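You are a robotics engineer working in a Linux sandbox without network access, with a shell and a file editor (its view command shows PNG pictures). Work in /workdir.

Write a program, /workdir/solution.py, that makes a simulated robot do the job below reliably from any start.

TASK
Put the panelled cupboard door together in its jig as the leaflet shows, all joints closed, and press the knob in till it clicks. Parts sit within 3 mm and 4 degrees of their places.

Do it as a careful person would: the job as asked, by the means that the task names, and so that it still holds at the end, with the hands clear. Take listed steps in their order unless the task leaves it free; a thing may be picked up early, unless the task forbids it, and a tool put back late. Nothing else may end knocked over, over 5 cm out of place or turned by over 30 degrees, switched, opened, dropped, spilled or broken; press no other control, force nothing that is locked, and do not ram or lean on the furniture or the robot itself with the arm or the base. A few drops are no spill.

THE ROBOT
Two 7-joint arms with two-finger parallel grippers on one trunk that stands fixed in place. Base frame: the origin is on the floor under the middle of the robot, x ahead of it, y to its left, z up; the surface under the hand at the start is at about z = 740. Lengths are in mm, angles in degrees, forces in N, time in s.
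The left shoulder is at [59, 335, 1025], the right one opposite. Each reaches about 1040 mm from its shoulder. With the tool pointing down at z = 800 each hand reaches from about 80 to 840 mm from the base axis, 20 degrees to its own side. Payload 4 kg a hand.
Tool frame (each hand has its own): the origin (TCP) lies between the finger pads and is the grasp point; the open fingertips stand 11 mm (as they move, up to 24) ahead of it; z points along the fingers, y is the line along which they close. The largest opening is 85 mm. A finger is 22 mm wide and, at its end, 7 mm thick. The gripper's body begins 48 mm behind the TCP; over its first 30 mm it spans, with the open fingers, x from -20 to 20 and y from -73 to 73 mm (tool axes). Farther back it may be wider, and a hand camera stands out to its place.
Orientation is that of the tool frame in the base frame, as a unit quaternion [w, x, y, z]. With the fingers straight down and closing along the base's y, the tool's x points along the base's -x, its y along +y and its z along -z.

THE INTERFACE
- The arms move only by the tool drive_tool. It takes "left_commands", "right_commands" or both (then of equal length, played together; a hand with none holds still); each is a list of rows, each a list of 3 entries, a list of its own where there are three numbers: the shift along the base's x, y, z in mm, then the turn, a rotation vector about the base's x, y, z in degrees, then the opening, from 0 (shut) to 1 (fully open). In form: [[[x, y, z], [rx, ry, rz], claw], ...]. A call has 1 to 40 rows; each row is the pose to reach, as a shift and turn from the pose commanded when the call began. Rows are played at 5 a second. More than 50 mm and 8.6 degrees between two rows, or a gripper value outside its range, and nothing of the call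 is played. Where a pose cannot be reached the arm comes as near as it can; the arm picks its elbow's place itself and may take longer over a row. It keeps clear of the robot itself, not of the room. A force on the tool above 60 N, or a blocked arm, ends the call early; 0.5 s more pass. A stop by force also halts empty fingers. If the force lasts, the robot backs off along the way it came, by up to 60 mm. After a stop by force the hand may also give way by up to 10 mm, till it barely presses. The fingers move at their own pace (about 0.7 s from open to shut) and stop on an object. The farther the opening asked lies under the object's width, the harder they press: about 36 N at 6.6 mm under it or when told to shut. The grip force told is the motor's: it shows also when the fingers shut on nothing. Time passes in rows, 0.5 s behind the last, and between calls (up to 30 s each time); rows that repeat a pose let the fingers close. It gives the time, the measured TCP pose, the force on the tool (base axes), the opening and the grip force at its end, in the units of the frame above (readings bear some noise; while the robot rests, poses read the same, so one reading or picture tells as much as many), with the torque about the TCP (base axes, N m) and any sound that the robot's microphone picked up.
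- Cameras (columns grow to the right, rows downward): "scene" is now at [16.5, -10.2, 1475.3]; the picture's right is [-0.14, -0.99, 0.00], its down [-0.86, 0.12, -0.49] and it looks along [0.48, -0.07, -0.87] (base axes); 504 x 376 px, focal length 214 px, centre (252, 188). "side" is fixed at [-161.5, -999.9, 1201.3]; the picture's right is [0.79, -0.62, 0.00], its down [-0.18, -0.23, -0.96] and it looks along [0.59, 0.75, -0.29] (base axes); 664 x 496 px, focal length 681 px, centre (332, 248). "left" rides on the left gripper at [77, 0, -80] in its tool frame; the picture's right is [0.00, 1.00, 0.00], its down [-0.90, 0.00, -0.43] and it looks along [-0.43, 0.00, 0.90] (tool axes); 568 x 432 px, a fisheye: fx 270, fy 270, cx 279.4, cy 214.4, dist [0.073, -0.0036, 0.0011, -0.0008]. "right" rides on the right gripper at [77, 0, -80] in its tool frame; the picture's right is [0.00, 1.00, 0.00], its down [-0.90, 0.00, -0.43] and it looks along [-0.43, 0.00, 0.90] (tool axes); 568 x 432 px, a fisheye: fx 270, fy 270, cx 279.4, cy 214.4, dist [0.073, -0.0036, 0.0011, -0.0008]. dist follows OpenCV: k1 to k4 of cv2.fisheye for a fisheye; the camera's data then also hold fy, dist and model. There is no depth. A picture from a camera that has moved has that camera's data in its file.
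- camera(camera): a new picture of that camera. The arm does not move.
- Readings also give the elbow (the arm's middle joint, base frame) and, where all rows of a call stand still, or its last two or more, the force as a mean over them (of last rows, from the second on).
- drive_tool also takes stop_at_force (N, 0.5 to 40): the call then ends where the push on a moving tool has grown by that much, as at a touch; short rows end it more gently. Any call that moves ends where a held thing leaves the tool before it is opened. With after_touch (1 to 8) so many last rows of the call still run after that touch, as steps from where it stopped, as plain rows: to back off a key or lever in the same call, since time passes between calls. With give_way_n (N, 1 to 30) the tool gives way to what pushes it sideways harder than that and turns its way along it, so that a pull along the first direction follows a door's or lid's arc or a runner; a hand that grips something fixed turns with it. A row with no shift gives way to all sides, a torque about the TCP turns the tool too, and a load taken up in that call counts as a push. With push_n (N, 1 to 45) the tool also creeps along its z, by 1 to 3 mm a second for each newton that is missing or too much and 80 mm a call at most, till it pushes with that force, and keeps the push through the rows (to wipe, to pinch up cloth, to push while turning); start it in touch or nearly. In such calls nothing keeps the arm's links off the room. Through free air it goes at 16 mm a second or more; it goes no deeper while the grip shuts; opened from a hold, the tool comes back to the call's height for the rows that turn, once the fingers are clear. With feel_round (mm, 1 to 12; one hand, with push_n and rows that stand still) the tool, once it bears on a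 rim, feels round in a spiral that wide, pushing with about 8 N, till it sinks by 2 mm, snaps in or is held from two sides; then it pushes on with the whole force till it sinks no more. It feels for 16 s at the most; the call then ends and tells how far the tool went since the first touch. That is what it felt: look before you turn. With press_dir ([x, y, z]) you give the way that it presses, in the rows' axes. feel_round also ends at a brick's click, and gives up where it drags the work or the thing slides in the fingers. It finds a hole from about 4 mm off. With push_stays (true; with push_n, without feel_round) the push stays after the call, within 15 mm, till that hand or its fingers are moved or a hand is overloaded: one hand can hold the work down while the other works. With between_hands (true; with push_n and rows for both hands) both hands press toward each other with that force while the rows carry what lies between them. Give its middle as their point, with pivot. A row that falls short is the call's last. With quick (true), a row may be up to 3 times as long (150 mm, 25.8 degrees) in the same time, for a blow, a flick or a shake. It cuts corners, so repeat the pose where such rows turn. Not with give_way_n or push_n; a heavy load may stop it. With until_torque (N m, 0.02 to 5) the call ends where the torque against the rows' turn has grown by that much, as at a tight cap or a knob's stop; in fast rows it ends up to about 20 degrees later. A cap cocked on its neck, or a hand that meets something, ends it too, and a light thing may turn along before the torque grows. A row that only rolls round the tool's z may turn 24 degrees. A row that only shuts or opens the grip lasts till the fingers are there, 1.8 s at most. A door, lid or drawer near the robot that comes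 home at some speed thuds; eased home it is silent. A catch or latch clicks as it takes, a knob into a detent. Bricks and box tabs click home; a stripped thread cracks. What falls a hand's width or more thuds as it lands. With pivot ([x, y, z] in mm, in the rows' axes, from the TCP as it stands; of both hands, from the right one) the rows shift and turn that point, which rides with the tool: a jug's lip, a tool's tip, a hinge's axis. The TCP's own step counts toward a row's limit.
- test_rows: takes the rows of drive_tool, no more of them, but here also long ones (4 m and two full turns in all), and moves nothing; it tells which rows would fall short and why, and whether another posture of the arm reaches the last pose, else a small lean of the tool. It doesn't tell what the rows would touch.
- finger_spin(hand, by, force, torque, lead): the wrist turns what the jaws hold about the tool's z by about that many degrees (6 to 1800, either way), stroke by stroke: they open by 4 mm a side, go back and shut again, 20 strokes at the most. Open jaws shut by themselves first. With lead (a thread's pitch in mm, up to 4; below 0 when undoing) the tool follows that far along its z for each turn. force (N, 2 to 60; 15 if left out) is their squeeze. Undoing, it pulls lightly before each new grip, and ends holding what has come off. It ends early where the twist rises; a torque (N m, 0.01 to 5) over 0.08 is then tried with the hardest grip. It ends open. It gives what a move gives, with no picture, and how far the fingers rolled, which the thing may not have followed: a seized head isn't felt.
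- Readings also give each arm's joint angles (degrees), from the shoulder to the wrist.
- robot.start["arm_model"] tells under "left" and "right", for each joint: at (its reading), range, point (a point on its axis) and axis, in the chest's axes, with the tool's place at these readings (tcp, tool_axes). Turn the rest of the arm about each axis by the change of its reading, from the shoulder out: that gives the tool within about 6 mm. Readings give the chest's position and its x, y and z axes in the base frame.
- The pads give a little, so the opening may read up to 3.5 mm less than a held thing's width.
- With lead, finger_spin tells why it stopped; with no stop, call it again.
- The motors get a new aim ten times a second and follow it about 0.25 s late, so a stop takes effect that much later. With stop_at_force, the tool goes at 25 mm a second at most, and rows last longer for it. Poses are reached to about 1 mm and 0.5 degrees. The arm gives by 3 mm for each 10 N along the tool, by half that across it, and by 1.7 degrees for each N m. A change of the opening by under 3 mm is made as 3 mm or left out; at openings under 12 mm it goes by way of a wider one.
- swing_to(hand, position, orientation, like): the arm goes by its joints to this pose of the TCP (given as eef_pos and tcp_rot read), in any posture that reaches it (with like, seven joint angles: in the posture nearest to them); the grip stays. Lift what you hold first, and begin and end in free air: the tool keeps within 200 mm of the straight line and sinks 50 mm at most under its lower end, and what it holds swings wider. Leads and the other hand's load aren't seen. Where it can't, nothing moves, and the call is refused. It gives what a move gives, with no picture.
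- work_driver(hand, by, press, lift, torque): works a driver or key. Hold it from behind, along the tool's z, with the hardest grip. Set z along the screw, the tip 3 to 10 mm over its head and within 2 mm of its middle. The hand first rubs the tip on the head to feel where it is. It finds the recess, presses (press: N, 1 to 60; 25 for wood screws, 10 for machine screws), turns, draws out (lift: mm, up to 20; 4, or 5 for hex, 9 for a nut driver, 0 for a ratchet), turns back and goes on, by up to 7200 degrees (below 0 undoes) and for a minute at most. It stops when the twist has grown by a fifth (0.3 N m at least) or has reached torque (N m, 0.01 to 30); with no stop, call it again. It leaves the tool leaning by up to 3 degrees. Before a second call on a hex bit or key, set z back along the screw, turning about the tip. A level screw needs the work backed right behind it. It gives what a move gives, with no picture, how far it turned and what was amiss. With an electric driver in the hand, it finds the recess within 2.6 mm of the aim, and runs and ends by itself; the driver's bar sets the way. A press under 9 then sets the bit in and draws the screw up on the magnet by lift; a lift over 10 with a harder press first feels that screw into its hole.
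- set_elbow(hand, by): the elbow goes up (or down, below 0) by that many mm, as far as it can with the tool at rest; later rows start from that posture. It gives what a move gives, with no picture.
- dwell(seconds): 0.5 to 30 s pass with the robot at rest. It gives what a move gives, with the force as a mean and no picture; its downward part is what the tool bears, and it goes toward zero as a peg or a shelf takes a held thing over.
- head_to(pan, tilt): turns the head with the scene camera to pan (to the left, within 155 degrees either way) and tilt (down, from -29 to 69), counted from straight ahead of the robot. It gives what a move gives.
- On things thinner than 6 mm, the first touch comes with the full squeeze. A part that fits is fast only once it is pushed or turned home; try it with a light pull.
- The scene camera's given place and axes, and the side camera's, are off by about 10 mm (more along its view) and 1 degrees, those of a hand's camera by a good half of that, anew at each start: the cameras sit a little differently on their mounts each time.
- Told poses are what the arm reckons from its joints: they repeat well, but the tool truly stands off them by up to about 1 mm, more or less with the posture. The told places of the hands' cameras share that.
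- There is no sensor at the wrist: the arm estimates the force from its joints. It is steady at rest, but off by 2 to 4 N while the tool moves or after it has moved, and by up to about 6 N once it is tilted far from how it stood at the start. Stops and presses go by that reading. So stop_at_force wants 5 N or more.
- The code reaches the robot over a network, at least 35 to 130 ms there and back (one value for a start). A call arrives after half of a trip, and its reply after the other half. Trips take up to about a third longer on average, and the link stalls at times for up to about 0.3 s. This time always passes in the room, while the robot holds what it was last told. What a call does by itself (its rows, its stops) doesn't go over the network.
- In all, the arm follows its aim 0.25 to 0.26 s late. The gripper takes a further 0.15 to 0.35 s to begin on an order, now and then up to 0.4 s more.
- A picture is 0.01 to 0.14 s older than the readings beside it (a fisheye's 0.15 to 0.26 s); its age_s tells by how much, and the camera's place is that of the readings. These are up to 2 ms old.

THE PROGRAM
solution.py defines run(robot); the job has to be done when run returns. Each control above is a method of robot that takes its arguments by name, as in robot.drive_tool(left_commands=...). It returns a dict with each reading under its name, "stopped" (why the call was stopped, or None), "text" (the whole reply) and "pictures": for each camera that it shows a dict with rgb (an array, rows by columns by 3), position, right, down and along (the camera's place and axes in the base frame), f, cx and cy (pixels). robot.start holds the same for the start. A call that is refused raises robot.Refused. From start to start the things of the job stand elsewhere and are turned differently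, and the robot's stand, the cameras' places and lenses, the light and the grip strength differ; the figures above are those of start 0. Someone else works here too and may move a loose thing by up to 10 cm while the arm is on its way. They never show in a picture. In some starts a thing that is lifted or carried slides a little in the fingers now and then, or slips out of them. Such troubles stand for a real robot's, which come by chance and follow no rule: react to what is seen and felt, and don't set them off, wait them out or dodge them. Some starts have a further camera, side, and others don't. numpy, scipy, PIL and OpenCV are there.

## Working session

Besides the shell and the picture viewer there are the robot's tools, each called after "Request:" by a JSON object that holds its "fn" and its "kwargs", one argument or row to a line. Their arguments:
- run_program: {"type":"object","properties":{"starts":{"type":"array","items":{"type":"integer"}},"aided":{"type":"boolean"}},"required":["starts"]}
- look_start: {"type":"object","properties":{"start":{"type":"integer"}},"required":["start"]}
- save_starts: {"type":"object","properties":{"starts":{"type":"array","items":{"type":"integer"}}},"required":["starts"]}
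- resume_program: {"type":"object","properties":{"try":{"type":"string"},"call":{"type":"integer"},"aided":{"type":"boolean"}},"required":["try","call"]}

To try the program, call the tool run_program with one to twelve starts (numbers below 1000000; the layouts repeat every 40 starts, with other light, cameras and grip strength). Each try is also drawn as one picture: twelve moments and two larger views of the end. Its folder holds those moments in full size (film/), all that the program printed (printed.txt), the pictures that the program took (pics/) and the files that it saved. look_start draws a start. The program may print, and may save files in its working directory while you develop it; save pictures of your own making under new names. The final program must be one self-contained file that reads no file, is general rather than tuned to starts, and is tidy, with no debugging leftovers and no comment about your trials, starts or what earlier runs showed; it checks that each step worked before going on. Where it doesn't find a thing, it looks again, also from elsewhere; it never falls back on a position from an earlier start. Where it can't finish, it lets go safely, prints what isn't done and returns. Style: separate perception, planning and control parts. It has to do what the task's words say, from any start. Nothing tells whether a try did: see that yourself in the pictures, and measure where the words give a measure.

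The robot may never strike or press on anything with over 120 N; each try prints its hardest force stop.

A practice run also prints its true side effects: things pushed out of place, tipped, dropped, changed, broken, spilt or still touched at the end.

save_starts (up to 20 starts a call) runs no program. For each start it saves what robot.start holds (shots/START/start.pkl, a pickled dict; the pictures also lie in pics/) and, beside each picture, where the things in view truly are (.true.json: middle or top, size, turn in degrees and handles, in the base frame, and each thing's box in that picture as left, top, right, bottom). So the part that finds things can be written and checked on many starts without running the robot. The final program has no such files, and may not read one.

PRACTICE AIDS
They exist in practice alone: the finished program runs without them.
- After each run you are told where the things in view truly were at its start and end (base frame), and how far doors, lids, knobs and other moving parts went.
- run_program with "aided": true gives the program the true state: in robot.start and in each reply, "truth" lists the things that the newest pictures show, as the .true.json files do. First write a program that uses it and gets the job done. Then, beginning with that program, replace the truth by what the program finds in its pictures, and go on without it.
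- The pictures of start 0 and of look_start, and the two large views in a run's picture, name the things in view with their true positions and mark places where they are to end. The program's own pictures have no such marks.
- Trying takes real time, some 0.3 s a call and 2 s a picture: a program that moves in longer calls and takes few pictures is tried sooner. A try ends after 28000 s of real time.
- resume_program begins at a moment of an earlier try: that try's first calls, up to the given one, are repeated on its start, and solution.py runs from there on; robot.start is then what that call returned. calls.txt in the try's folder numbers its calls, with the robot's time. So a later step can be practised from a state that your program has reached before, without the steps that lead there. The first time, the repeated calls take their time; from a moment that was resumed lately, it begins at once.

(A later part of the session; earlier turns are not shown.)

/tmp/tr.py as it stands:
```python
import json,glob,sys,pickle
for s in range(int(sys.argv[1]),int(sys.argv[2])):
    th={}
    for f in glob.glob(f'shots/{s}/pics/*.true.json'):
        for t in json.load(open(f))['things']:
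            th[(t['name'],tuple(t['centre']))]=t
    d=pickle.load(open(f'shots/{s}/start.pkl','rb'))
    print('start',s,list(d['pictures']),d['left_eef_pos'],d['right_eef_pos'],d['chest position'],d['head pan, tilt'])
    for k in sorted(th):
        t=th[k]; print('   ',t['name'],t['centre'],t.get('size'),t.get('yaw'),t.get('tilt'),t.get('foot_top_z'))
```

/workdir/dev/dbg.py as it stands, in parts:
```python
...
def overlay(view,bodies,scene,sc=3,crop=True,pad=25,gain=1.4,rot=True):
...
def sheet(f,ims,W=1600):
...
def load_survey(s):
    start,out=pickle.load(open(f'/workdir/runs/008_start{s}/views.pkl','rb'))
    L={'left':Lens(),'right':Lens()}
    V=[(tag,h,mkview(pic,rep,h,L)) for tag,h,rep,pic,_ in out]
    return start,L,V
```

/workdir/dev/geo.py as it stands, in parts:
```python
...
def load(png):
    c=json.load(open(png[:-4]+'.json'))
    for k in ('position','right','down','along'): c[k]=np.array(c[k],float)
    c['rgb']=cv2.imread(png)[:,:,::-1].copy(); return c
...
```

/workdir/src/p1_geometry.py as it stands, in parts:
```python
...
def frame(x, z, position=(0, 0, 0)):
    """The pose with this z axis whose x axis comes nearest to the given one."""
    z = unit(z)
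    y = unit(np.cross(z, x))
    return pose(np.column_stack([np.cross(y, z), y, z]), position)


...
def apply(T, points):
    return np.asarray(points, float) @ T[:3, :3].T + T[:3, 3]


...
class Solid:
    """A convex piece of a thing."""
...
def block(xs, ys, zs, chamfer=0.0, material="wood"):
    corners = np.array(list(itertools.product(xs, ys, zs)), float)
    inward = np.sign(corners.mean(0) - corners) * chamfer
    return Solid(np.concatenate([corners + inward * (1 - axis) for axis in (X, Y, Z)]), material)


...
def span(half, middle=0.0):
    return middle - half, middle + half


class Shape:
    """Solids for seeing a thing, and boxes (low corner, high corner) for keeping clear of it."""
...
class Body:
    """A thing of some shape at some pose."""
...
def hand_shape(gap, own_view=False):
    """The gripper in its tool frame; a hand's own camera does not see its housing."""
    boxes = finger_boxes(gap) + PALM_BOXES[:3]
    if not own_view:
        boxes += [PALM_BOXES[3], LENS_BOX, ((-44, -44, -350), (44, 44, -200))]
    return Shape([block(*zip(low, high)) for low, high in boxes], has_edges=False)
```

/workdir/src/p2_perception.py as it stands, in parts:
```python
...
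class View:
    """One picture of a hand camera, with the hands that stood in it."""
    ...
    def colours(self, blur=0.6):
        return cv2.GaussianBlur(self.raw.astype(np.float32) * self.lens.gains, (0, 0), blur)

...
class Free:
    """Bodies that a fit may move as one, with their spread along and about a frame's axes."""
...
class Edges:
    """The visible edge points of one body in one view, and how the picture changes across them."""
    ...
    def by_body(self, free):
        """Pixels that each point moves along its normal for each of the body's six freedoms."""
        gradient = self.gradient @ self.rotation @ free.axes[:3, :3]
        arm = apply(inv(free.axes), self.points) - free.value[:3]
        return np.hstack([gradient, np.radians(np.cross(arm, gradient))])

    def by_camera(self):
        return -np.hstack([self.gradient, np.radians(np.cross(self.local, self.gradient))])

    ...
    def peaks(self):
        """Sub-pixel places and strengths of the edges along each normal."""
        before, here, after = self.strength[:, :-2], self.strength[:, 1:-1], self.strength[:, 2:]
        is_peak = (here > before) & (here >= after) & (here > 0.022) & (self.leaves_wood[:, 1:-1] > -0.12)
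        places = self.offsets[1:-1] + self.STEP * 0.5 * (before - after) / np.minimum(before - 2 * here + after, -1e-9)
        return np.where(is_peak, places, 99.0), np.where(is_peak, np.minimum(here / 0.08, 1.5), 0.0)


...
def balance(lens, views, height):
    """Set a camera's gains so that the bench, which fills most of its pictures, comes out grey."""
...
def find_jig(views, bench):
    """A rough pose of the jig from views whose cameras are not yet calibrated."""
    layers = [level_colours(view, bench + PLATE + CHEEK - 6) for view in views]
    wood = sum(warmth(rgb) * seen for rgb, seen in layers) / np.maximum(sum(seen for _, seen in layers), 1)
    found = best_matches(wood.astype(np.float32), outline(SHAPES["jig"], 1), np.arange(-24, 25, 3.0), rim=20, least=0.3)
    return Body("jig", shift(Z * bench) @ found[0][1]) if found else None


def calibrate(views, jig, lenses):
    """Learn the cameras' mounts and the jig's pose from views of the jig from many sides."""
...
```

```bash
cd /workdir; python /tmp/tr.py 0 0 2>/dev/null | head -40; ls runs/004_start0/pics | head -60; cat dev/mont.py; cat dev/geo.py
```

```text
000_left.json
000_left.png
000_right.json
000_right.png
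000_scene.json
000_scene.png
000_side.json
000_side.png
002_left.json
002_left.png
005_left.json
005_left.png
007_left.json
007_left.png
009_left.json
009_left.png
012_left.json
012_left.png
016_right.json
016_right.png
018_right.json
018_right.png
020_right.json
020_right.png
023_right.json
023_right.png
025_right.json
025_right.png
027_right.json
027_right.png
030_right.json
030_right.png
032_right.json
032_right.png
035_right.json
035_right.png
037_right.json
037_right.png
041_right.json
041_right.png
043_right.json
043_right.png
import sys,cv2,numpy as np
# usage: mont.py out cols scale rot files...
out,cols,sc,rot=sys.argv[1],int(sys.argv[2]),float(sys.argv[3]),int(sys.argv[4])
ims=[]
for f in sys.argv[5:]:
    im=cv2.imread(f)
    if rot: im=im[::-1,::-1].copy()
    im=cv2.resize(im,None,fx=sc,fy=sc,interpolation=cv2.INTER_CUBIC if sc>1 else cv2.INTER_AREA)
    cv2.putText(im,f.split('/')[-1],(5,15),0,0.5,(0,255,255),1); ims.append(im)
H=max(i.shape[0] for i in ims);W=max(i.shape[1] for i in ims)
rows=(len(ims)+cols-1)//cols
M=np.zeros((rows*H,cols*W,3),np.uint8)
for k,i in enumerate(ims): M[k//cols*H:k//cols*H+i.shape[0],k%cols*W:k%cols*W+i.shape[1]]=i
cv2.imwrite(out,M)
import numpy as np, cv2, pickle, json
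from scipy.spatial.transform import Rotation as Rot
def rx(a): return Rot.from_euler('x',a,degrees=True).as_matrix()
def ry(a): return Rot.from_euler('y',a,degrees=True).as_matrix()
def rz(a): return Rot.from_euler('z',a,degrees=True).as_matrix()
def q2R(q): return Rot.from_quat([q[1],q[2],q[3],q[0]]).as_matrix()
def load(png):
    c=json.load(open(png[:-4]+'.json'))
    for k in ('position','right','down','along'): c[k]=np.array(c[k],float)
    c['rgb']=cv2.imread(png)[:,:,::-1].copy(); return c
def proj(c,P):
    P=np.asarray(P,float)-c['position']
    x,y,z=P@c['right'],P@c['down'],P@c['along']
    if c.get('model')=='fisheye':
        r=np.hypot(x,y)+1e-9; t=np.arctan2(r,z); k=c['dist']; t2=t*t
        td=t*(1+t2*(k[0]+t2*(k[1]+t2*(k[2]+t2*k[3]))))
        return np.stack([c['cx']+c['f']*td*x/r,c['cy']+c['fy']*td*y/r],-1)
    return np.stack([c['cx']+c['f']*x/z,c['cy']+c['f']*y/z],-1)
def rect(c,o,u,v,ur,vr,s):
    U,V=np.meshgrid(np.arange(ur[0],ur[1],1/s),np.arange(vr[0],vr[1],1/s))
    P=np.array(o)+U[...,None]*np.array(u)+V[...,None]*np.array(v)
    m=proj(c,P).astype(np.float32)
    return cv2.remap(c['rgb'],m[...,0],m[...,1],cv2.INTER_CUBIC)
def grid(im,ur,vr,s,step=10,gain=1.0):
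    im=np.clip(im*gain,0,255).astype(np.uint8).copy()
    for u in range(int(np.ceil(ur[0]/step))*step,int(ur[1]),step):
        x=int(round((u-ur[0])*s)); cv2.line(im,(x,0),(x,8),(255,255,0)); cv2.putText(im,str(u),(x-8,20),0,0.35,(255,255,0))
        for v in range(int(np.ceil(vr[0]/step))*step,int(vr[1]),step):
            cv2.circle(im,(x,int(round((v-vr[0])*s))),1,(0,255,255),-1)
    for v in range(int(np.ceil(vr[0]/step))*step,int(vr[1]),step):
        y=int(round((v-vr[0])*s)); cv2.line(im,(0,y),(8,y),(255,255,0)); cv2.putText(im,str(v),(10,y+4),0,0.35,(255,255,0))
    return im
def save(f,*ims,axis=0):
    if axis==0:
        W=max(i.shape[1] for i in ims); ims=[np.pad(i,((0,2),(0,W-i.shape[1]),(0,0))) for i in ims]
    else:
        H=max(i.shape[0] for i in ims); ims=[np.pad(i,((0,H-i.shape[0]),(0,2),(0,0))) for i in ims]
    cv2.imwrite(f,np.concatenate(ims,axis)[:,:,::-1])
```

View /workdir/start0/pics/000_side.png

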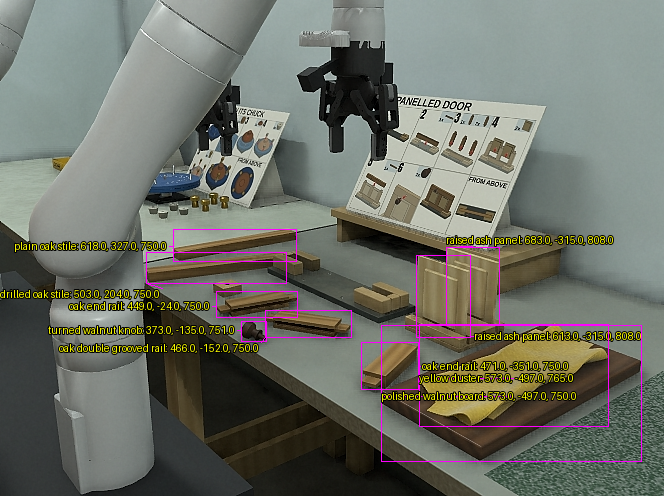

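```bash
cd /workdir; python dev/mont.py /tmp/a.png 2 1.4 1 runs/004_start0/pics/{025,027,030,032}_right.png
```

```text
(no output)
```

View /tmp/a.png

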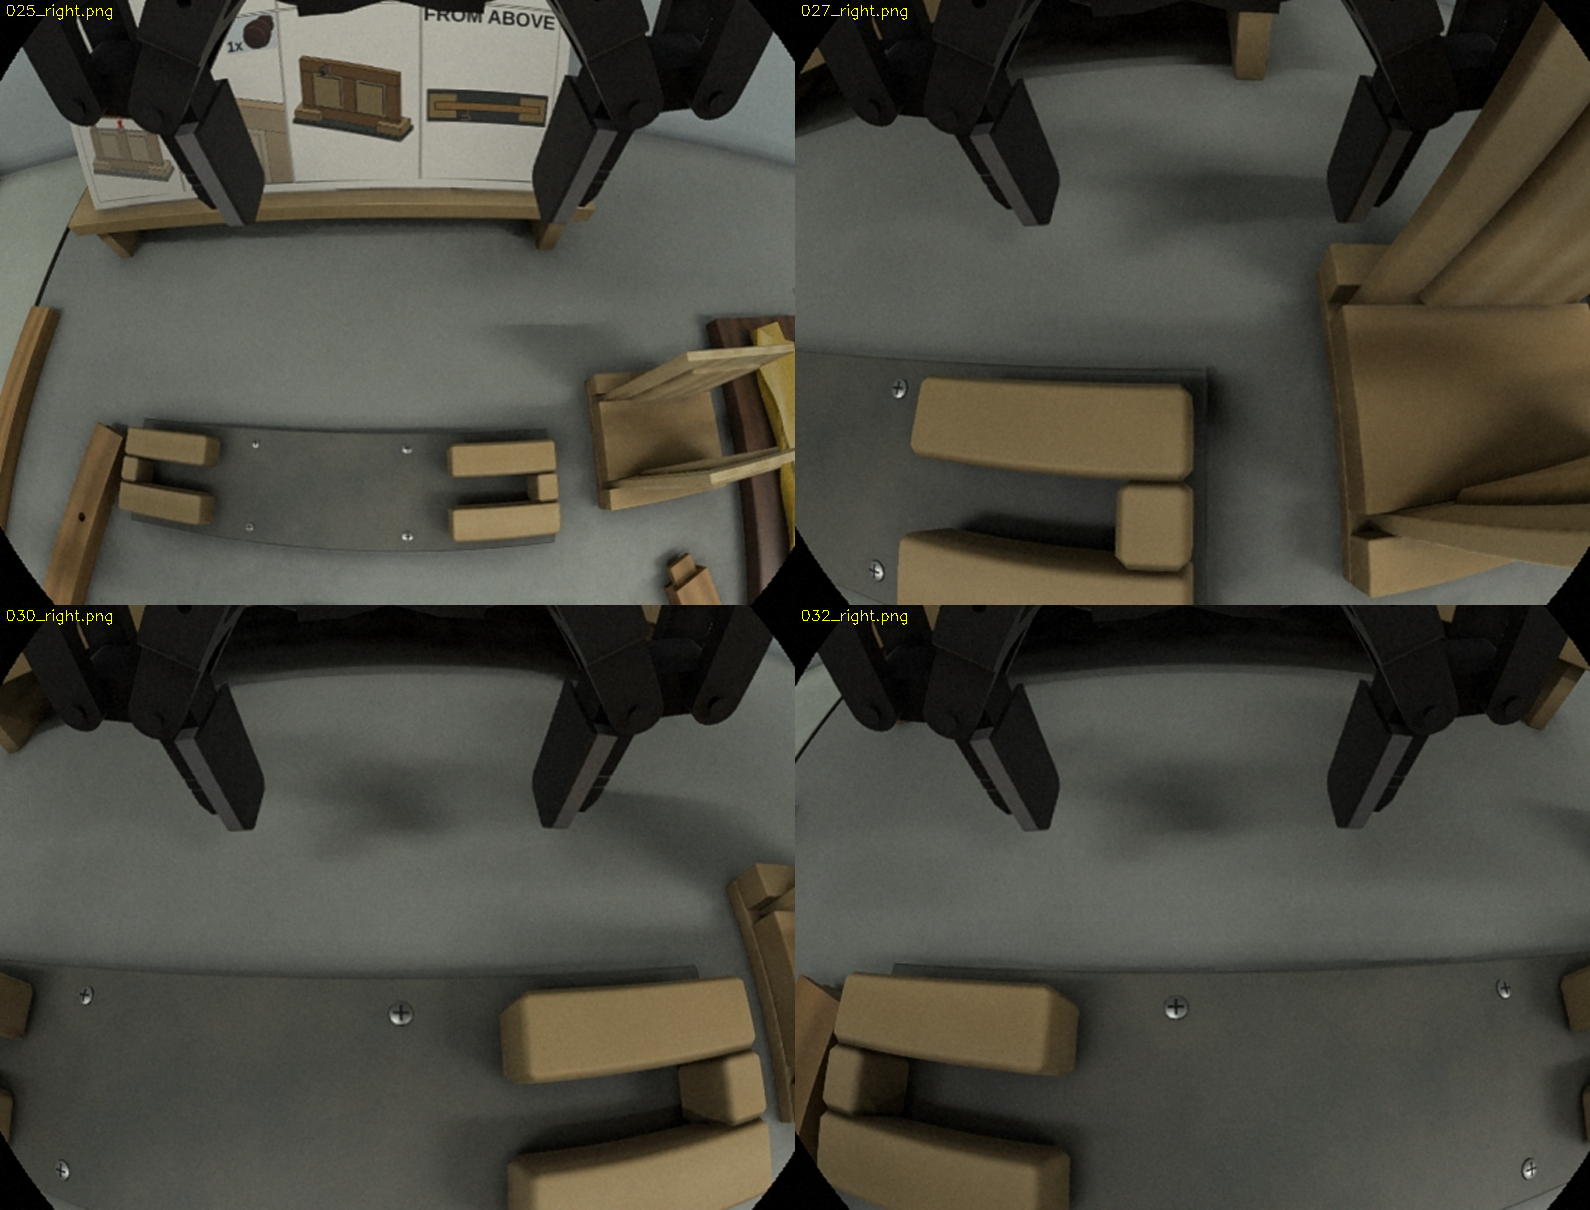

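```bash
cd /workdir; cat shots/0/pics/000_side.true.json | head -80; cat runs/004_start0/calls.txt | head -50 | cut -c1-160; ls runs/004_start0 runs/005_start0 runs/006_start0
```

```text
{"time_s": 0.0, "things": [{"name": "plain oak stile", "centre": [618.0, 327.0, 750.0], "size": [300.0, 36.0, 20.0], "yaw": -4.0, "tilt": 0, "foot_top_z": [740.0, 760.0], "box": [173, 229, 296, 261]}, {"name": "drilled oak stile", "centre": [503.0, 204.0, 750.0], "size": [300.0, 36.0, 20.0], "yaw": -16.0, "tilt": 0, "foot_top_z": [740.0, 760.0], "box": [146, 252, 286, 283]}, {"name": "oak end rail", "centre": [449.0, -24.0, 750.0], "size": [36.0, 146.0, 20.0], "yaw": -102.0, "tilt": 0, "foot_top_z": [740.0, 760.0], "box": [216, 291, 297, 317]}, {"name": "oak end rail", "centre": [471.0, -351.0, 750.0], "size": [36.0, 146.0, 20.0], "yaw": 112.0, "tilt": 0, "foot_top_z": [740.0, 760.0], "box": [361, 342, 418, 389]}, {"name": "oak double grooved rail", "centre": [466.0, -152.0, 750.0], "size": [36.0, 146.0, 20.0], "yaw": -149.0, "tilt": 0, "foot_top_z": [740.0, 760.0], "box": [265, 310, 351, 337]}, {"name": "raised ash panel", "centre": [613.0, -315.0, 808.0], "size": [106.0, 121.0, 14.0], "yaw": -90.0, "tilt": 90, "foot_top_z": [748.0, 869.0], "box": [416, 255, 470, 337]}, {"name": "raised ash panel", "centre": [683.0, -315.0, 808.0], "size": [106.0, 121.0, 14.0], "yaw": -90.0, "tilt": 90, "foot_top_z": [748.0, 869.0], "box": [446, 247, 499, 325]}, {"name": "turned walnut knob", "centre": [373.0, -135.0, 751.0], "size": [29.0, 29.0, 42.0], "yaw": -102.0, "tilt": 76, "foot_top_z": [730.0, 773.0], "box": [241, 321, 266, 341]}, {"name": "yellow duster", "centre": [573.0, -497.0, 765.0], "corners": [[433.0, -444.0, 772.0], [414.0, -549.0, 761.0], [712.0, -551.0, 763.0], [735.0, -450.0, 764.0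]], "top_z": 780.0, "own_corners": [[450.0, -554.0, 761.0], [402.0, -488.0, 761.0], [698.0, -437.0, 774.0], [745.0, -509.0, 761.0]], "lies_open": 0.37, "box": [419, 324, 608, 426]}, {"name": "polished walnut board", "centre": [573.0, -497.0, 750.0], "size": [170.0, 360.0, 20.0], "yaw": -90.0, "tilt": 0, "foot_top_z": [740.0, 760.0], "box": [381, 325, 641, 461]}]}1 3.4 s drive_tool
2 3.4 s camera
3 5.9 s drive_tool
4 6.0 s camera
5 8.0 s drive_tool
6 8.1 s camera
7 10.0 s drive_tool
8 10.0 s camera
9 12.0 s drive_tool
10 12.1 s camera
11 14.9 s drive_tool
12 18.2 s drive_tool
13 18.3 s camera
14 20.9 s drive_tool
15 21.0 s camera
16 23.2 s drive_tool
17 23.2 s camera
18 25.3 s drive_tool
19 25.4 s camera
20 27.6 s drive_tool
21 27.6 s camera
22 29.7 s drive_tool
23 29.8 s camera
24 31.8 s drive_tool
25 31.8 s camera
26 34.1 s drive_tool
27 34.2 s camera
28 37.2 s drive_tool
29 37.2 s camera
30 38.6 s drive_tool
31 38.7 s camera
32 41.0 s drive_tool
33 43.8 s drive_tool
34 43.8 s camera
35 46.4 s drive_tool
36 46.4 s camera
runs/004_start0:
calls.txt
film
film.png
pics
printed.txt
snap_01_leaf.pkl
snap_02_leaf.pkl
snap_03_leaf.pkl
snap_04_leaf.pkl
snap_05_leaf.pkl
snap_06_leaf.pkl
snap_07_leaf.pkl
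snap_08_leaf.pkl
snap_09_leaf.pkl
snap_10_jig.pkl
snap_11_jig.pkl
snap_12_jig.pkl
snap_13_jig.pkl
snap_14_jig.pkl
snap_15_jig.pkl
snap_16_rack.pkl
snap_17_rack.pkl
solution.py

runs/005_start0:
calls.txt
film
film.png
pics
printed.txt
snap_01_st.pkl
snap_02_st.pkl
snap_03_groove.pkl
snap_04_groove.pkl
snap_05_groove.pkl
snap_06_groove.pkl
snap_07_.pkl
snap_08_.pkl
snap_09_groove.pkl
snap_10_groove.pkl
snap_11_groove.pkl
snap_12_groove.pkl
snap_13_.pkl
snap_14_.pkl
solution.py

runs/006_start0:
calls.txt
film
film.png
pics
printed.txt
snap_01_hole.pkl
snap_02_hole.pkl
snap_03_knob.pkl
snap_04_knob.pkl
snap_05_panel.pkl
snap_06_panel.pkl
snap_07_panel.pkl
snap_08_st.pkl
snap_09_st.pkl
snap_10_rail.pkl
snap_11_rail.pkl
snap_12_rail.pkl
snap_13_rail.pkl
snap_14_rail.pkl
snap_15_rail.pkl
snap_16_rail.pkl
solution.py
```

```bash
cd /workdir; cat > dev/dims.py <<'EOF'
exec(open('/workdir/dev/dbg.py').read())
import json
from scipy.spatial import cKDTree
def loadview(png,L,gap=85):
    c=json.load(open(png[:-4]+'.json')); c['rgb']=cv2.imread(png)[:,:,::-1].copy()
    h='left' if 'left' in png.split('/')[-1] else 'right'
    told=frame(c['right'],c['along'],c['position'])
    v=View(c,L[h],[Body('hand',told@inv(CAMERA),hand_shape(gap,True))]); v.name=png
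    return v
def fit_dims(groups,builders,P,spread,windows=(2.5,1.5,1.0),fixed_mount=False):
    """groups: list of (views,frees,scene,lenses). builders: kind->f(P). P dict of params; spread dict of free params"""
    names=list(spread); P0=dict(P)
    for window in windows:
        shapes={k:f(P) for k,f in builders.items()}; D={}
        for k,f in builders.items():
            d=[]
            for n in names:
                s2=f({**P,n:P[n]+1e-3})
                if len(s2.points)==len(shapes[k].points) and np.abs(s2.points-shapes[k].points).max()<0.01: d.append((s2.points-shapes[k].points)/1e-3)
                else:
                    i=cKDTree(s2.points).query(shapes[k].points)[1]; dd=(s2.points[i]-shapes[k].points)/1e-3; dd[np.abs(dd).max(1)>5]=0; d.append(dd)
            D[k]=(np.array(d),cKDTree(shapes[k].points))
        blocks=[]
        for views,frees,scene,lenses in groups:
            for b in scene:
                if b.kind in shapes: b.shape=shapes[b.kind]
            blocks+= [('f',f) for f in frees]+[('v',v) for v in views]+[('l',l) for l in lenses]
        idx={id(o):i for i,(t,o) in enumerate(blocks)}; N=len(blocks)*6+len(names)
        spreads=np.concatenate([o.spread if t=='f' else ARM_SPREAD if t=='v' else MOUNT_SPREAD for t,o in blocks]+[[spread[n] for n in names]])
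        values=np.concatenate([o.value if t=='f' else o.offset if t=='v' else o.mount for t,o in blocks]+[[P[n]-P0[n] for n in names]])
        import scipy.sparse as sp
        S=[];PL=[];ST=[];W=[];OW=[]
        for views,frees,scene,lenses in groups:
            for view in views:
                col=view.colours()
                for free in frees:
                    for body in free.bodies:
                        e=Edges(view,col,body,scene,np.ceil(2*window+1))
                        if not len(e.points): continue
                        s=np.zeros((len(e.points),N)); i=idx[id(free)]*6; s[:,i:i+6]=e.by_body(free); i=idx[id(view)]*6; s[:,i:i+6]=e.by_camera()
                        if view.lens in lenses: i=idx[id(view.lens)]*6; s[:,i:i+6]=e.by_camera()
                        if body.kind in D and names:
                            d,tree=D[body.kind]; k=tree.query(apply(inv(body.T),e.points))[1]
                            g=e.gradient@e.rotation@body.T[:3,:3]
                            s[:,N-len(names):]=np.einsum('pni,ni->np',d[:,k],g)
                        pl,st=e.peaks(); S.append(sp.csr_matrix(s));PL.append(pl);ST.append(st);W.append(e.weight*np.where(e.outline,1,0.5));OW.append(np.full(len(pl),idx[id(free)]))
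        S=sp.vstack(S).tocsr();PL,ST,W,OW=map(np.concatenate,(PL,ST,W,OW))
        change=np.zeros(N);rows=np.arange(S.shape[0])
        for width in window*np.array([1.0,0.8,0.6,0.5,0.4]):
            misses=PL-(S@change)[:,None]; ch=(ST/(1+(misses/width)**2)**2).argmax(1); miss=misses[rows,ch]
            trust=W*np.minimum(ST[rows,ch],1)/(1+(miss/width)**2)**2/0.36
            K=(S.T@sp.diags(trust)@S).toarray()+np.diag(spreads**-2.)
            change+=np.linalg.solve(K,S.T@(trust*miss)-(values+change)/spreads**2)
        values=values+change; err=np.sqrt(np.diag(np.linalg.inv(K)))
        for i,(t,o) in enumerate(blocks):
            val=values[6*i:6*i+6]
            if t=='f': o.set(val); m=OW==i; o.match=(W*(np.abs(miss)<0.9))[m].sum()/(W[m].sum()+1e-9); o.count=m.sum()
            elif t=='v': o.offset=val
            else: o.mount=val
        for j,n in enumerate(names): P[n]=P0[n]+values[len(blocks)*6+j]
    shapes={k:f(P) for k,f in builders.items()}
    for views,frees,scene,lenses in groups:
        for b in scene:
            if b.kind in shapes: b.shape=shapes[b.kind]
    print({n:(round(P[n],2),round(err[len(blocks)*6+j],2)) for j,n in enumerate(names)})
def jigb(P):
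    solids=[block(span(P['px']),span(P['py']),(0,P['pl']),0.0,'steel')]; zs=(P['pl'],P['top']); c=P['ch']
    for end in (-1,1):
        solids.append(block(span(P['sw']),sorted((P['s0']*end,P['s1']*end)),zs,c))
        solids+=[block(sorted((P['x0']*side,P['x1']*side)),sorted((P['y0']*end,P['y1']*end)),zs,c) for side in (-1,1)]
    return Shape(solids)
EOF
cat > /tmp/t.py <<'EOF'
exec(open('/workdir/dev/dims.py').read())
P=dict(px=45,py=174,pl=10,top=34,ch=2,sw=10.4,s0=150.5,s1=168.5,x0=10.5,x1=35.5,y0=90,y1=168.5)
SHAPES['jig']=jigb(P)
G=[]
for s in (0,10,27,13,33,1):
    start,L,V=load_survey(s)
    sv=[v for t_,h,v in V if t_=='survey']
    for h in L: balance(L[h],[v for v in sv if v.lens is L[h]],740)
    jig=find_jig(sv,740)
    cv=[v for t_,h,v in V if t_=='calib']+[sv[2],sv[3],sv[6],sv[7]]
    m=calibrate(cv,jig,list(L.values())); print(s,jig.position,m)
    jig.T[2,3]=740
    G.append((cv,[Free(jig,[8,8,0.3,.05,.05,2])],[jig],list(L.values())))
for it in range(3):
    fit_dims(G,{'jig':jigb},P,{k:5 for k in P},windows=(3,2,1.5) if it==0 else (1.5,1.0))
    print([(g[2][0].position,round(g[1][0].match,2)) for g in G])
cv,_,sc,_=G[0]
sheet('/tmp/a.png',[overlay(v,sc,sc,3) for v in (cv[5],cv[7],cv[1])])
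for g in G: print([l.mount for l in g[3]])
EOF
time python /tmp/t.py
```

```text
0 [617.85 -39.91 740.67] 0.713890951678592
10 [616.95 -89.67 741.07] 0.7170209470268463
27 [667.91 -90.86 741.07] 0.7134698730344171
13 [718.13 -40.91 741.92] 0.738615092953157
33 [567.89  60.49 740.89] 0.7310460724326804
1 [617.23  10.38 740.85] 0.6949838111328799
{'px': (np.float64(44.89), np.float64(0.04)), 'py': (np.float64(171.64), np.float64(0.15)), 'pl': (np.float64(10.16), np.float64(0.05)), 'top': (np.float64(36.95), np.float64(0.06)), 'ch': (np.float64(3.27), np.float64(0.04)), 'sw': (np.float64(10.24), np.float64(0.08)), 's0': (np.float64(150.99), np.float64(0.13)), 's1': (np.float64(168.27), np.float64(0.15)), 'x0': (np.float64(10.67), np.float64(0.02)), 'x1': (np.float64(33.9), np.float64(0.03)), 'y0': (np.float64(90.11), np.float64(0.08)), 'y1': (np.float64(168.22), np.float64(0.14))}
[(array([617.81, -39.69, 740.14]), np.float64(0.92)), (array([617.18, -89.51, 740.2 ]), np.float64(0.94)), (array([668.23, -90.64, 740.15]), np.float64(0.91)), (array([718.47, -40.8 , 740.28]), np.float64(0.96)), (array([567.91,  60.27, 740.15]), np.float64(0.94)), (array([617.1 ,  10.36, 740.13]), np.float64(0.88))]
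{'px': (np.float64(44.89), np.float64(0.04)), 'py': (np.float64(171.63), np.float64(0.15)), 'pl': (np.float64(10.19), np.float64(0.05)), 'top': (np.float64(36.97), np.float64(0.06)), 'ch': (np.float64(3.28), np.float64(0.04)), 'sw': (np.float64(10.22), np.float64(0.07)), 's0': (np.float64(151.0), np.float64(0.14)), 's1': (np.float64(168.32), np.float64(0.15)), 'x0': (np.float64(10.67), np.float64(0.02)), 'x1': (np.float64(33.92), np.float64(0.03)), 'y0': (np.float64(90.11), np.float64(0.08)), 'y1': (np.float64(168.25), np.float64(0.15))}
[(array([617.8 , -39.68, 740.14]), np.float64(0.89)), (array([617.18, -89.5 , 740.2 ]), np.float64(0.92)), (array([668.25, -90.62, 740.16]), np.float64(0.89)), (array([718.48, -40.82, 740.27]), np.float64(0.94)), (array([567.9 ,  60.27, 740.16]), np.float64(0.92)), (array([617.08,  10.38, 740.12]), np.float64(0.86))]
{'px': (np.float64(44.89), np.float64(0.04)), 'py': (np.float64(171.63), np.float64(0.16)), 'pl': (np.float64(10.2), np.float64(0.05)), 'top': (np.float64(36.97), np.float64(0.06)), 'ch': (np.float64(3.28), np.float64(0.04)), 'sw': (np.float64(10.14), np.float64(0.07)), 's0': (np.float64(150.97), np.float64(0.14)), 's1': (np.float64(168.34), np.float64(0.15)), 'x0': (np.float64(10.67), np.float64(0.02)), 'x1': (np.float64(33.92), np.float64(0.03)), 'y0': (np.float64(90.11), np.float64(0.08)), 'y1': (np.float64(168.25), np.float64(0.15))}
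[(array([617.81, -39.67, 740.14]), np.float64(0.9)), (array([617.18, -89.5 , 740.2 ]), np.float64(0.92)), (array([668.25, -90.61, 740.16]), np.float64(0.89)), (array([718.48, -40.82, 740.27]), np.float64(0.94)), (array([567.9 ,  60.27, 740.16]), np.float64(0.91)), (array([617.08,  10.38, 740.12]), np.float64(0.86))]
[array([ 6.17,  0.55, -1.62,  0.97, -0.5 , -0.15]), array([-1.5 , -1.44,  5.47, -0.25,  0.12,  0.26])]
[array([ 1.81, -4.91,  1.76,  0.34, -0.75, -0.1 ]), array([ 1.87, -1.57,  5.15,  0.28,  0.24,  0.55])]
[array([-3.72,  0.7 , 13.82,  0.13, -0.64,  0.39]), array([ 1.62, -1.19, -7.59, -0.2 ,  0.56, -0.04])]
[array([ 1.85,  1.06, 16.81,  0.38,  0.25, -0.37]), array([-2.49, -1.45,  8.18,  0.03,  0.2 ,  0.22])]
[array([-2.28,  2.44, -4.01,  0.27,  0.43, -0.22]), array([-1.59, -6.53,  7.86,  0.27,  0.67, -0.47])]
[array([-1.06, -2.87, 14.27,  0.61,  0.34, -0.35]), array([ 1.61, -0.03,  4.37,  0.09, -0.25,  0.47])]
real	0m27.212s
user	0m38.156s
sys	0m0.695s
```

View /tmp/a.png

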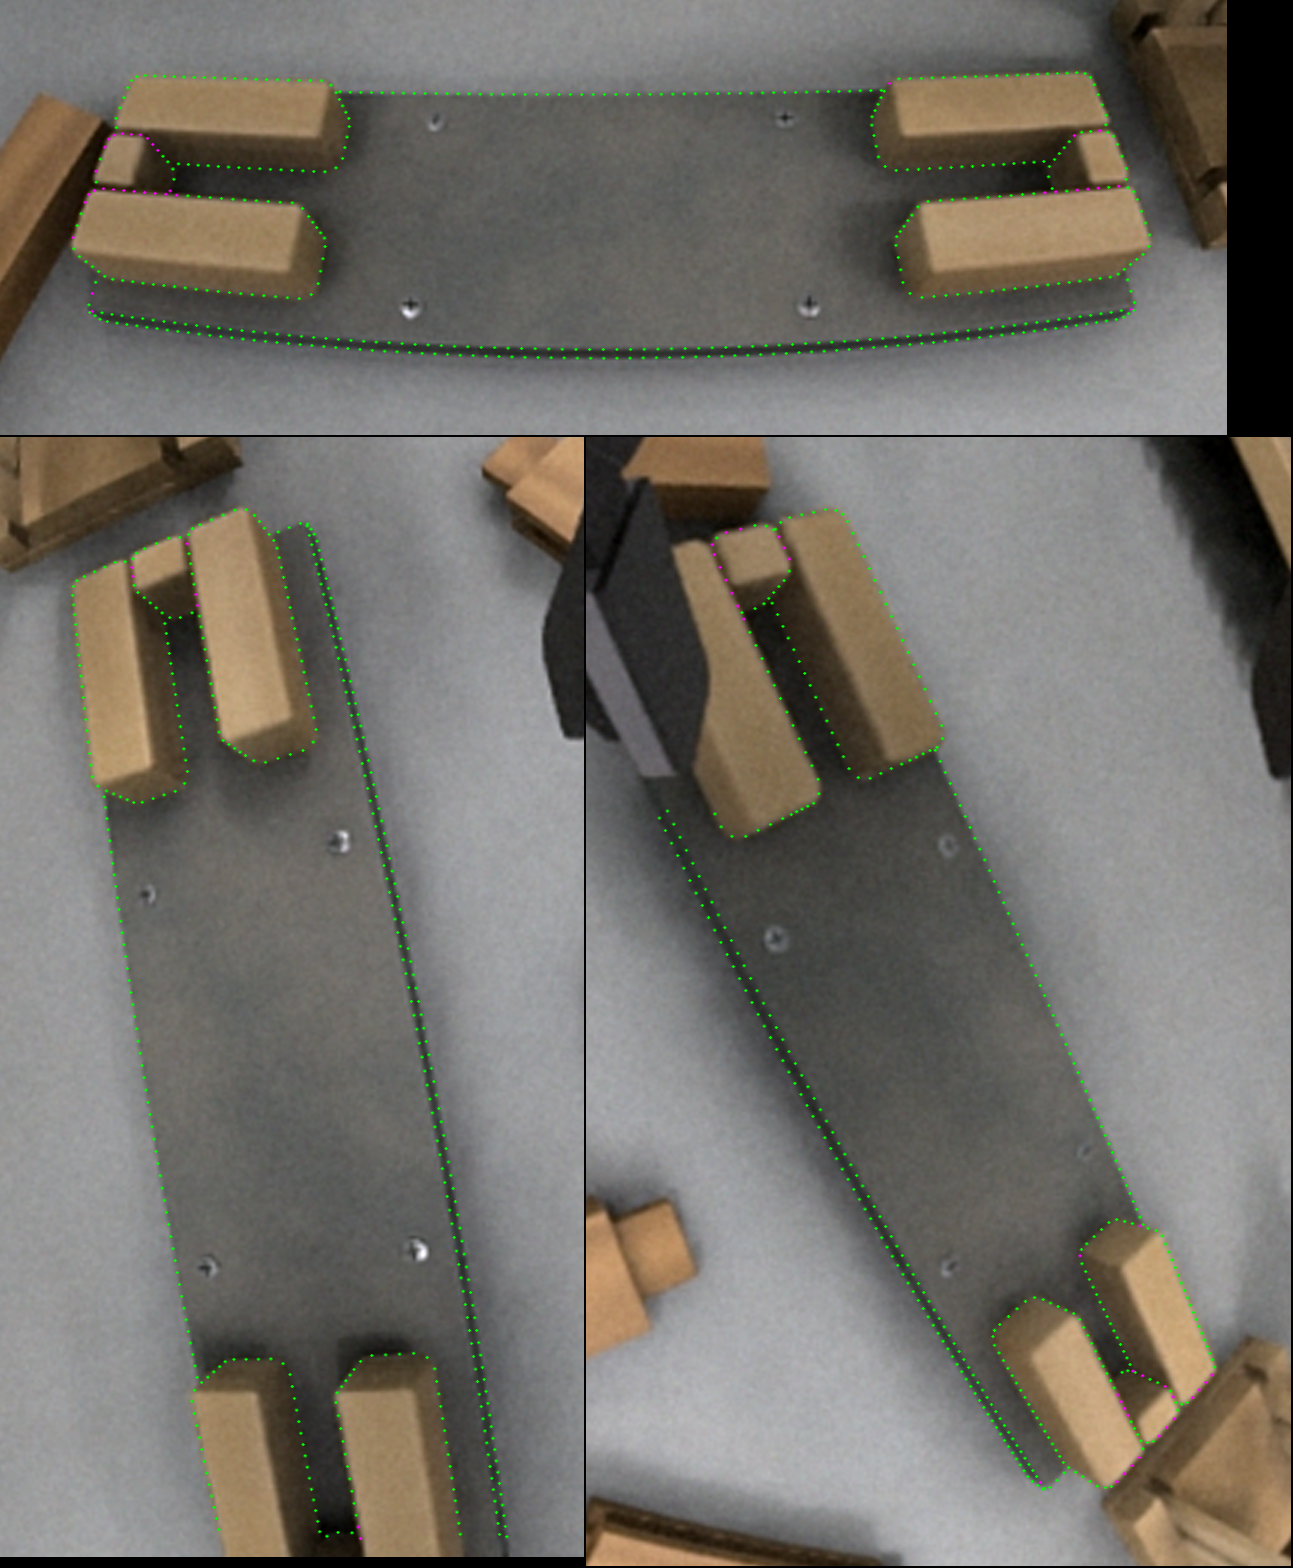

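```bash
cd /workdir; cat >> dev/dims.py <<'EOF'
def capped(xs,ys,zs,c,cv):
    pts=[(x,y,z) for x in xs for y in ys for z in (zs[0],zs[1]-cv)]+[(x,y,zs[1]) for x in (xs[0]+c,xs[1]-c) for y in (ys[0]+c,ys[1]-c)]
    return Solid(pts)
def jigc(P):
    solids=[block(span(P['px']),span(P['py']),(0,P['pl']),0.0,'steel')]; zs=(P['pl'],P['top']); c=P['ch']; cv=P['cv']
    for end in (-1,1):
        solids.append(capped(span(P['sw']),sorted((P['s0']*end,P['s1']*end)),zs,c,cv))
        solids+=[capped(sorted((P['x0']*side,P['x1']*side)),sorted((P['y0']*end,P['y1']*end)),zs,c,cv) for side in (-1,1)]
    return Shape(solids)
EOF
cat > /tmp/t.py <<'EOF'
exec(open('/workdir/dev/dims.py').read())
P=dict(px=45,py=172,pl=10,top=37,ch=3,cv=3,sw=10.4,s0=151,s1=168,x0=10.6,x1=34,y0=90,y1=168)
SHAPES['jig']=jigc(P)
G=[]
for s in (0,10,27,13,33,1):
    start,L,V=load_survey(s)
    sv=[v for t_,h,v in V if t_=='survey']
    for h in L: balance(L[h],[v for v in sv if v.lens is L[h]],740)
    jig=find_jig(sv,740)
    cv=[v for t_,h,v in V if t_=='calib']+[sv[2],sv[3],sv[6],sv[7]]
    m=calibrate(cv,jig,list(L.values())); print(s,jig.position,m)
    jig.T[2,3]=740
    if s==0:
        cv+=[loadview(f'runs/004_start0/pics/{n}_right.png',L) for n in ('025','027','030','032')]
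    G.append((cv,[Free(jig,[8,8,0.3,.05,.05,2])],[jig],list(L.values())))
for it in range(2):
    fit_dims(G,{'jig':jigc},P,{k:5 for k in P},windows=(3,2,1.5) if it==0 else (1.5,1.0))
    print([(g[2][0].position,round(g[1][0].match,2)) for g in G])
cv,_,sc,_=G[0]
sheet('/tmp/a.png',[overlay(v,sc,sc,3)[:700,:1500] for v in (cv[-3],cv[-2])])
EOF
time python /tmp/t.py
```

```text
0 [617.86 -39.77 740.44] 0.8539354895517617
10 [617.08 -89.6  740.74] 0.8740882215386732
27 [668.03 -90.56 740.52] 0.8505007809453656
13 [718.2  -40.82 741.48] 0.8782794270654133
33 [567.89  60.14 740.62] 0.8735856518510277
1 [617.2   10.11 740.1 ] 0.8197626884323248
{'px': (np.float64(44.81), np.float64(0.04)), 'py': (np.float64(171.48), np.float64(0.14)), 'pl': (np.float64(10.06), np.float64(0.05)), 'top': (np.float64(37.4), np.float64(0.37)), 'ch': (np.float64(2.98), np.float64(0.44)), 'cv': (np.float64(3.18), np.float64(0.36)), 'sw': (np.float64(8.92), np.float64(0.04)), 's0': (np.float64(152.29), np.float64(0.15)), 's1': (np.float64(167.51), np.float64(0.14)), 'x0': (np.float64(10.9), np.float64(0.02)), 'x1': (np.float64(33.34), np.float64(0.03)), 'y0': (np.float64(91.54), np.float64(0.08)), 'y1': (np.float64(167.38), np.float64(0.13))}
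[(array([618.09, -39.6 , 740.15]), np.float64(0.86)), (array([617.38, -89.53, 740.2 ]), np.float64(0.89)), (array([668.57, -90.35, 740.27]), np.float64(0.86)), (array([718.68, -40.81, 740.28]), np.float64(0.9)), (array([568.18,  60.34, 740.18]), np.float64(0.89)), (array([617.42,  10.5 , 740.15]), np.float64(0.84))]
{'px': (np.float64(44.81), np.float64(0.04)), 'py': (np.float64(171.46), np.float64(0.15)), 'pl': (np.float64(10.06), np.float64(0.05)), 'top': (np.float64(37.23), np.float64(0.39)), 'ch': (np.float64(2.81), np.float64(0.48)), 'cv': (np.float64(3.07), np.float64(0.39)), 'sw': (np.float64(8.86), np.float64(0.05)), 's0': (np.float64(152.38), np.float64(0.17)), 's1': (np.float64(167.5), np.float64(0.15)), 'x0': (np.float64(10.86), np.float64(0.03)), 'x1': (np.float64(33.39), np.float64(0.04)), 'y0': (np.float64(91.62), np.float64(0.09)), 'y1': (np.float64(167.41), np.float64(0.14))}
[(array([618.11, -39.63, 740.12]), np.float64(0.85)), (array([617.39, -89.51, 740.18]), np.float64(0.88)), (array([668.62, -90.29, 740.25]), np.float64(0.86)), (array([718.69, -40.82, 740.26]), np.float64(0.9)), (array([568.18,  60.34, 740.15]), np.float64(0.88)), (array([617.42,  10.52, 740.12]), np.float64(0.84))]
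real	0m21.675s
user	0m31.223s
sys	0m0.443s
```

View /tmp/a.png

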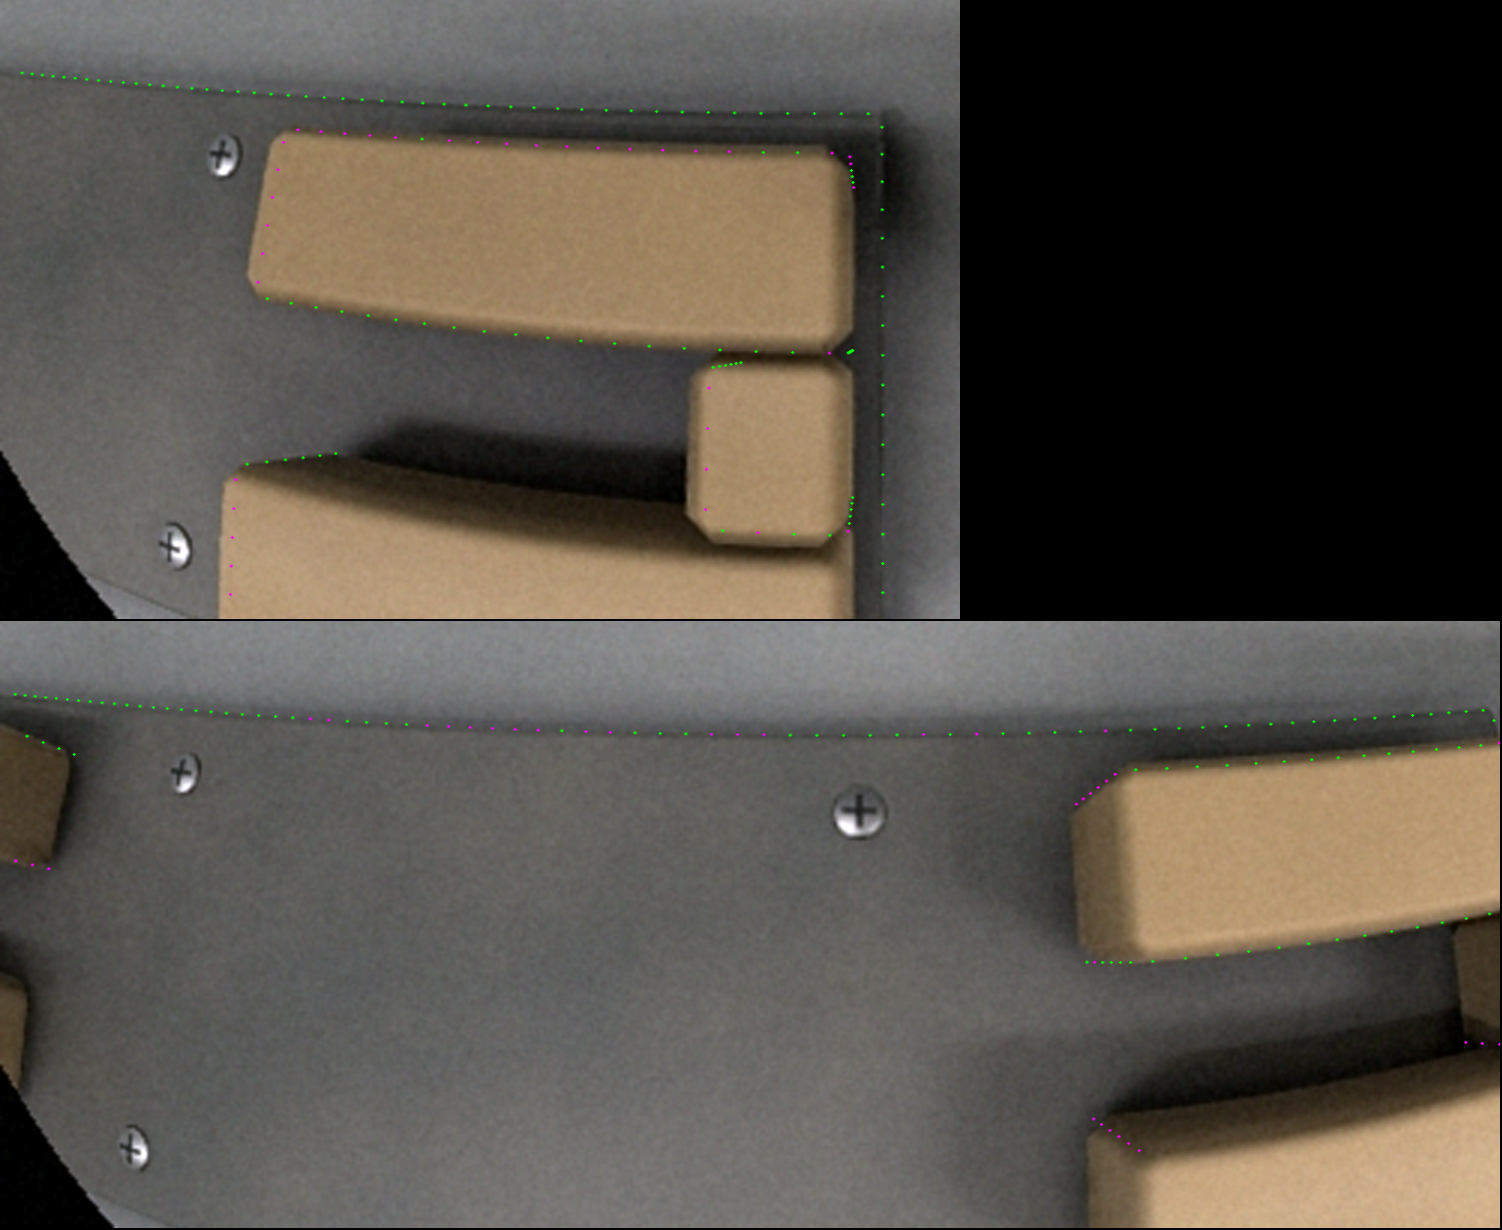

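```bash
cd /workdir; cat runs/005_start0/solution.py | sed -n '/^def run/,$p'; cat runs/006_start0/solution.py | sed -n '/^def run/,$p'; ls runs/005_start0/pics runs/006_start0/pics | grep png | tr '\n' ' '
```

```text
def run(robot):
    L=Arm(robot,'left'); Rr=Arm(robot,'right')
    R=rz(-4)@DOWN
    L.go([618,327,860],R,claw=0.7); snap(robot,'left','st')
    info(L.go([618,327,766],R),'left')
    info(L.go(claw=0,hold=5),'left'); snap(robot,'left','st')
    info(L.go([618,327,900],R),'left')
    c=np.array([500,0,950.])
    RL=rx(-45)@DOWN
    info(L.go(c,RL),'left')
    s=c+RL[:,2]*16
    for flip in (0,1):
        RR=rx(45)@ry(25.5)@DOWN
        w=rx(45)@np.array([0,0,1.])
        for dx,d in ((0,230),(-120,130),(0,150),(120,130)):
            info(Rr.look_from(s+w*d+[dx,0,0],RR),'right'); snap(robot,'right','groove')
        snap(robot,'scene'); snap(robot,'side')
        Rr.look_from(s+w*380,RR)
        if not flip:
            info(L.go(c,RL@rz(-90)),'left')
            info(L.go(c,RL@rz(-180)),'left')
def run(robot):
    L=Arm(robot,'left'); Rr=Arm(robot,'right')
    # hole
    for c in ([575,183,885],[540,183,885]):
        L.look_from(c,DOWN); snap(robot,'left','hole')
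    L.go([450,250,1000],DOWN)
    for c,R in (([373,-135,865],DOWN),([340,-135,865],DOWN)):
        Rr.look_from(c,R); snap(robot,'right','knob')
    Rr.go([450,-200,1000],DOWN)
    Rr.look_from([613,-315,995],DOWN); snap(robot,'right','panel')
    Rr.look_from([683,-315,995],DOWN); snap(robot,'right','panel')
    Rr.look_from([440,-315,900],ry(-30)@DOWN); snap(robot,'right','panel')
    Rr.go([450,-200,1000],DOWN)
    R=rz(-12)@DOWN
    Rr.go([449,-24,860],R,claw=0.7); snap(robot,'right','st')
    Rr.go([449,-24,766],R)
    info(Rr.go(claw=0,hold=5),'right','end rail'); snap(robot,'right','st')
    Rr.go([449,-24,900],R)
    c=np.array([480,-16,880.])
    R=rx(90)@DOWN
    info(Rr.go(c,R),'right','end rail')
    for cc in ([540,0,1035],[420,0,1035]):
        L.look_from(cc,DOWN); snap(robot,'left','rail')
    L.go([480,100,1100],DOWN)
    info(Rr.go(c,R@rz(-90)),'right','end rail'); print(R@rz(-90))
    for cc in ([480,0,1070],[450,0,1070],[480,40,1070]):
        L.look_from(cc,DOWN); snap(robot,'left','rail')
    L.go([480,100,1100],DOWN)
    info(Rr.go(c,R@rz(180)),'right','end rail')
    for cc in ([540,0,1035],[420,0,1035]):
        L.look_from(cc,DOWN); snap(robot,'left','rail')
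000_left.png 000_right.png 000_scene.png 000_side.png 002_left.png 006_left.png 011_right.png 013_right.png 015_right.png 017_right.png 018_scene.png 019_side.png 026_right.png 028_right.png 030_right.png 032_right.png 033_scene.png 034_side.png 000_left.png 000_right.png 000_scene.png 000_side.png 002_left.png 004_left.png 008_right.png 010_right.png 014_right.png 016_right.png 019_right.png 022_right.png 026_right.png 031_left.png 033_left.png 038_left.png 041_left.png 043_left.png 048_left.png 050_left.png 
```

```bash
cd /workdir; python - <<'EOF'
import cv2,numpy as np
ims=[]
for n in ('008','010'):
    im=cv2.imread(f'runs/006_start0/pics/{n}_right.png')
    ims.append(im)
cv2.imwrite('/tmp/a.png',np.clip(np.concatenate(ims,1)*1.8,0,255).astype(np.uint8))
EOF
```

```text
(no output)
```

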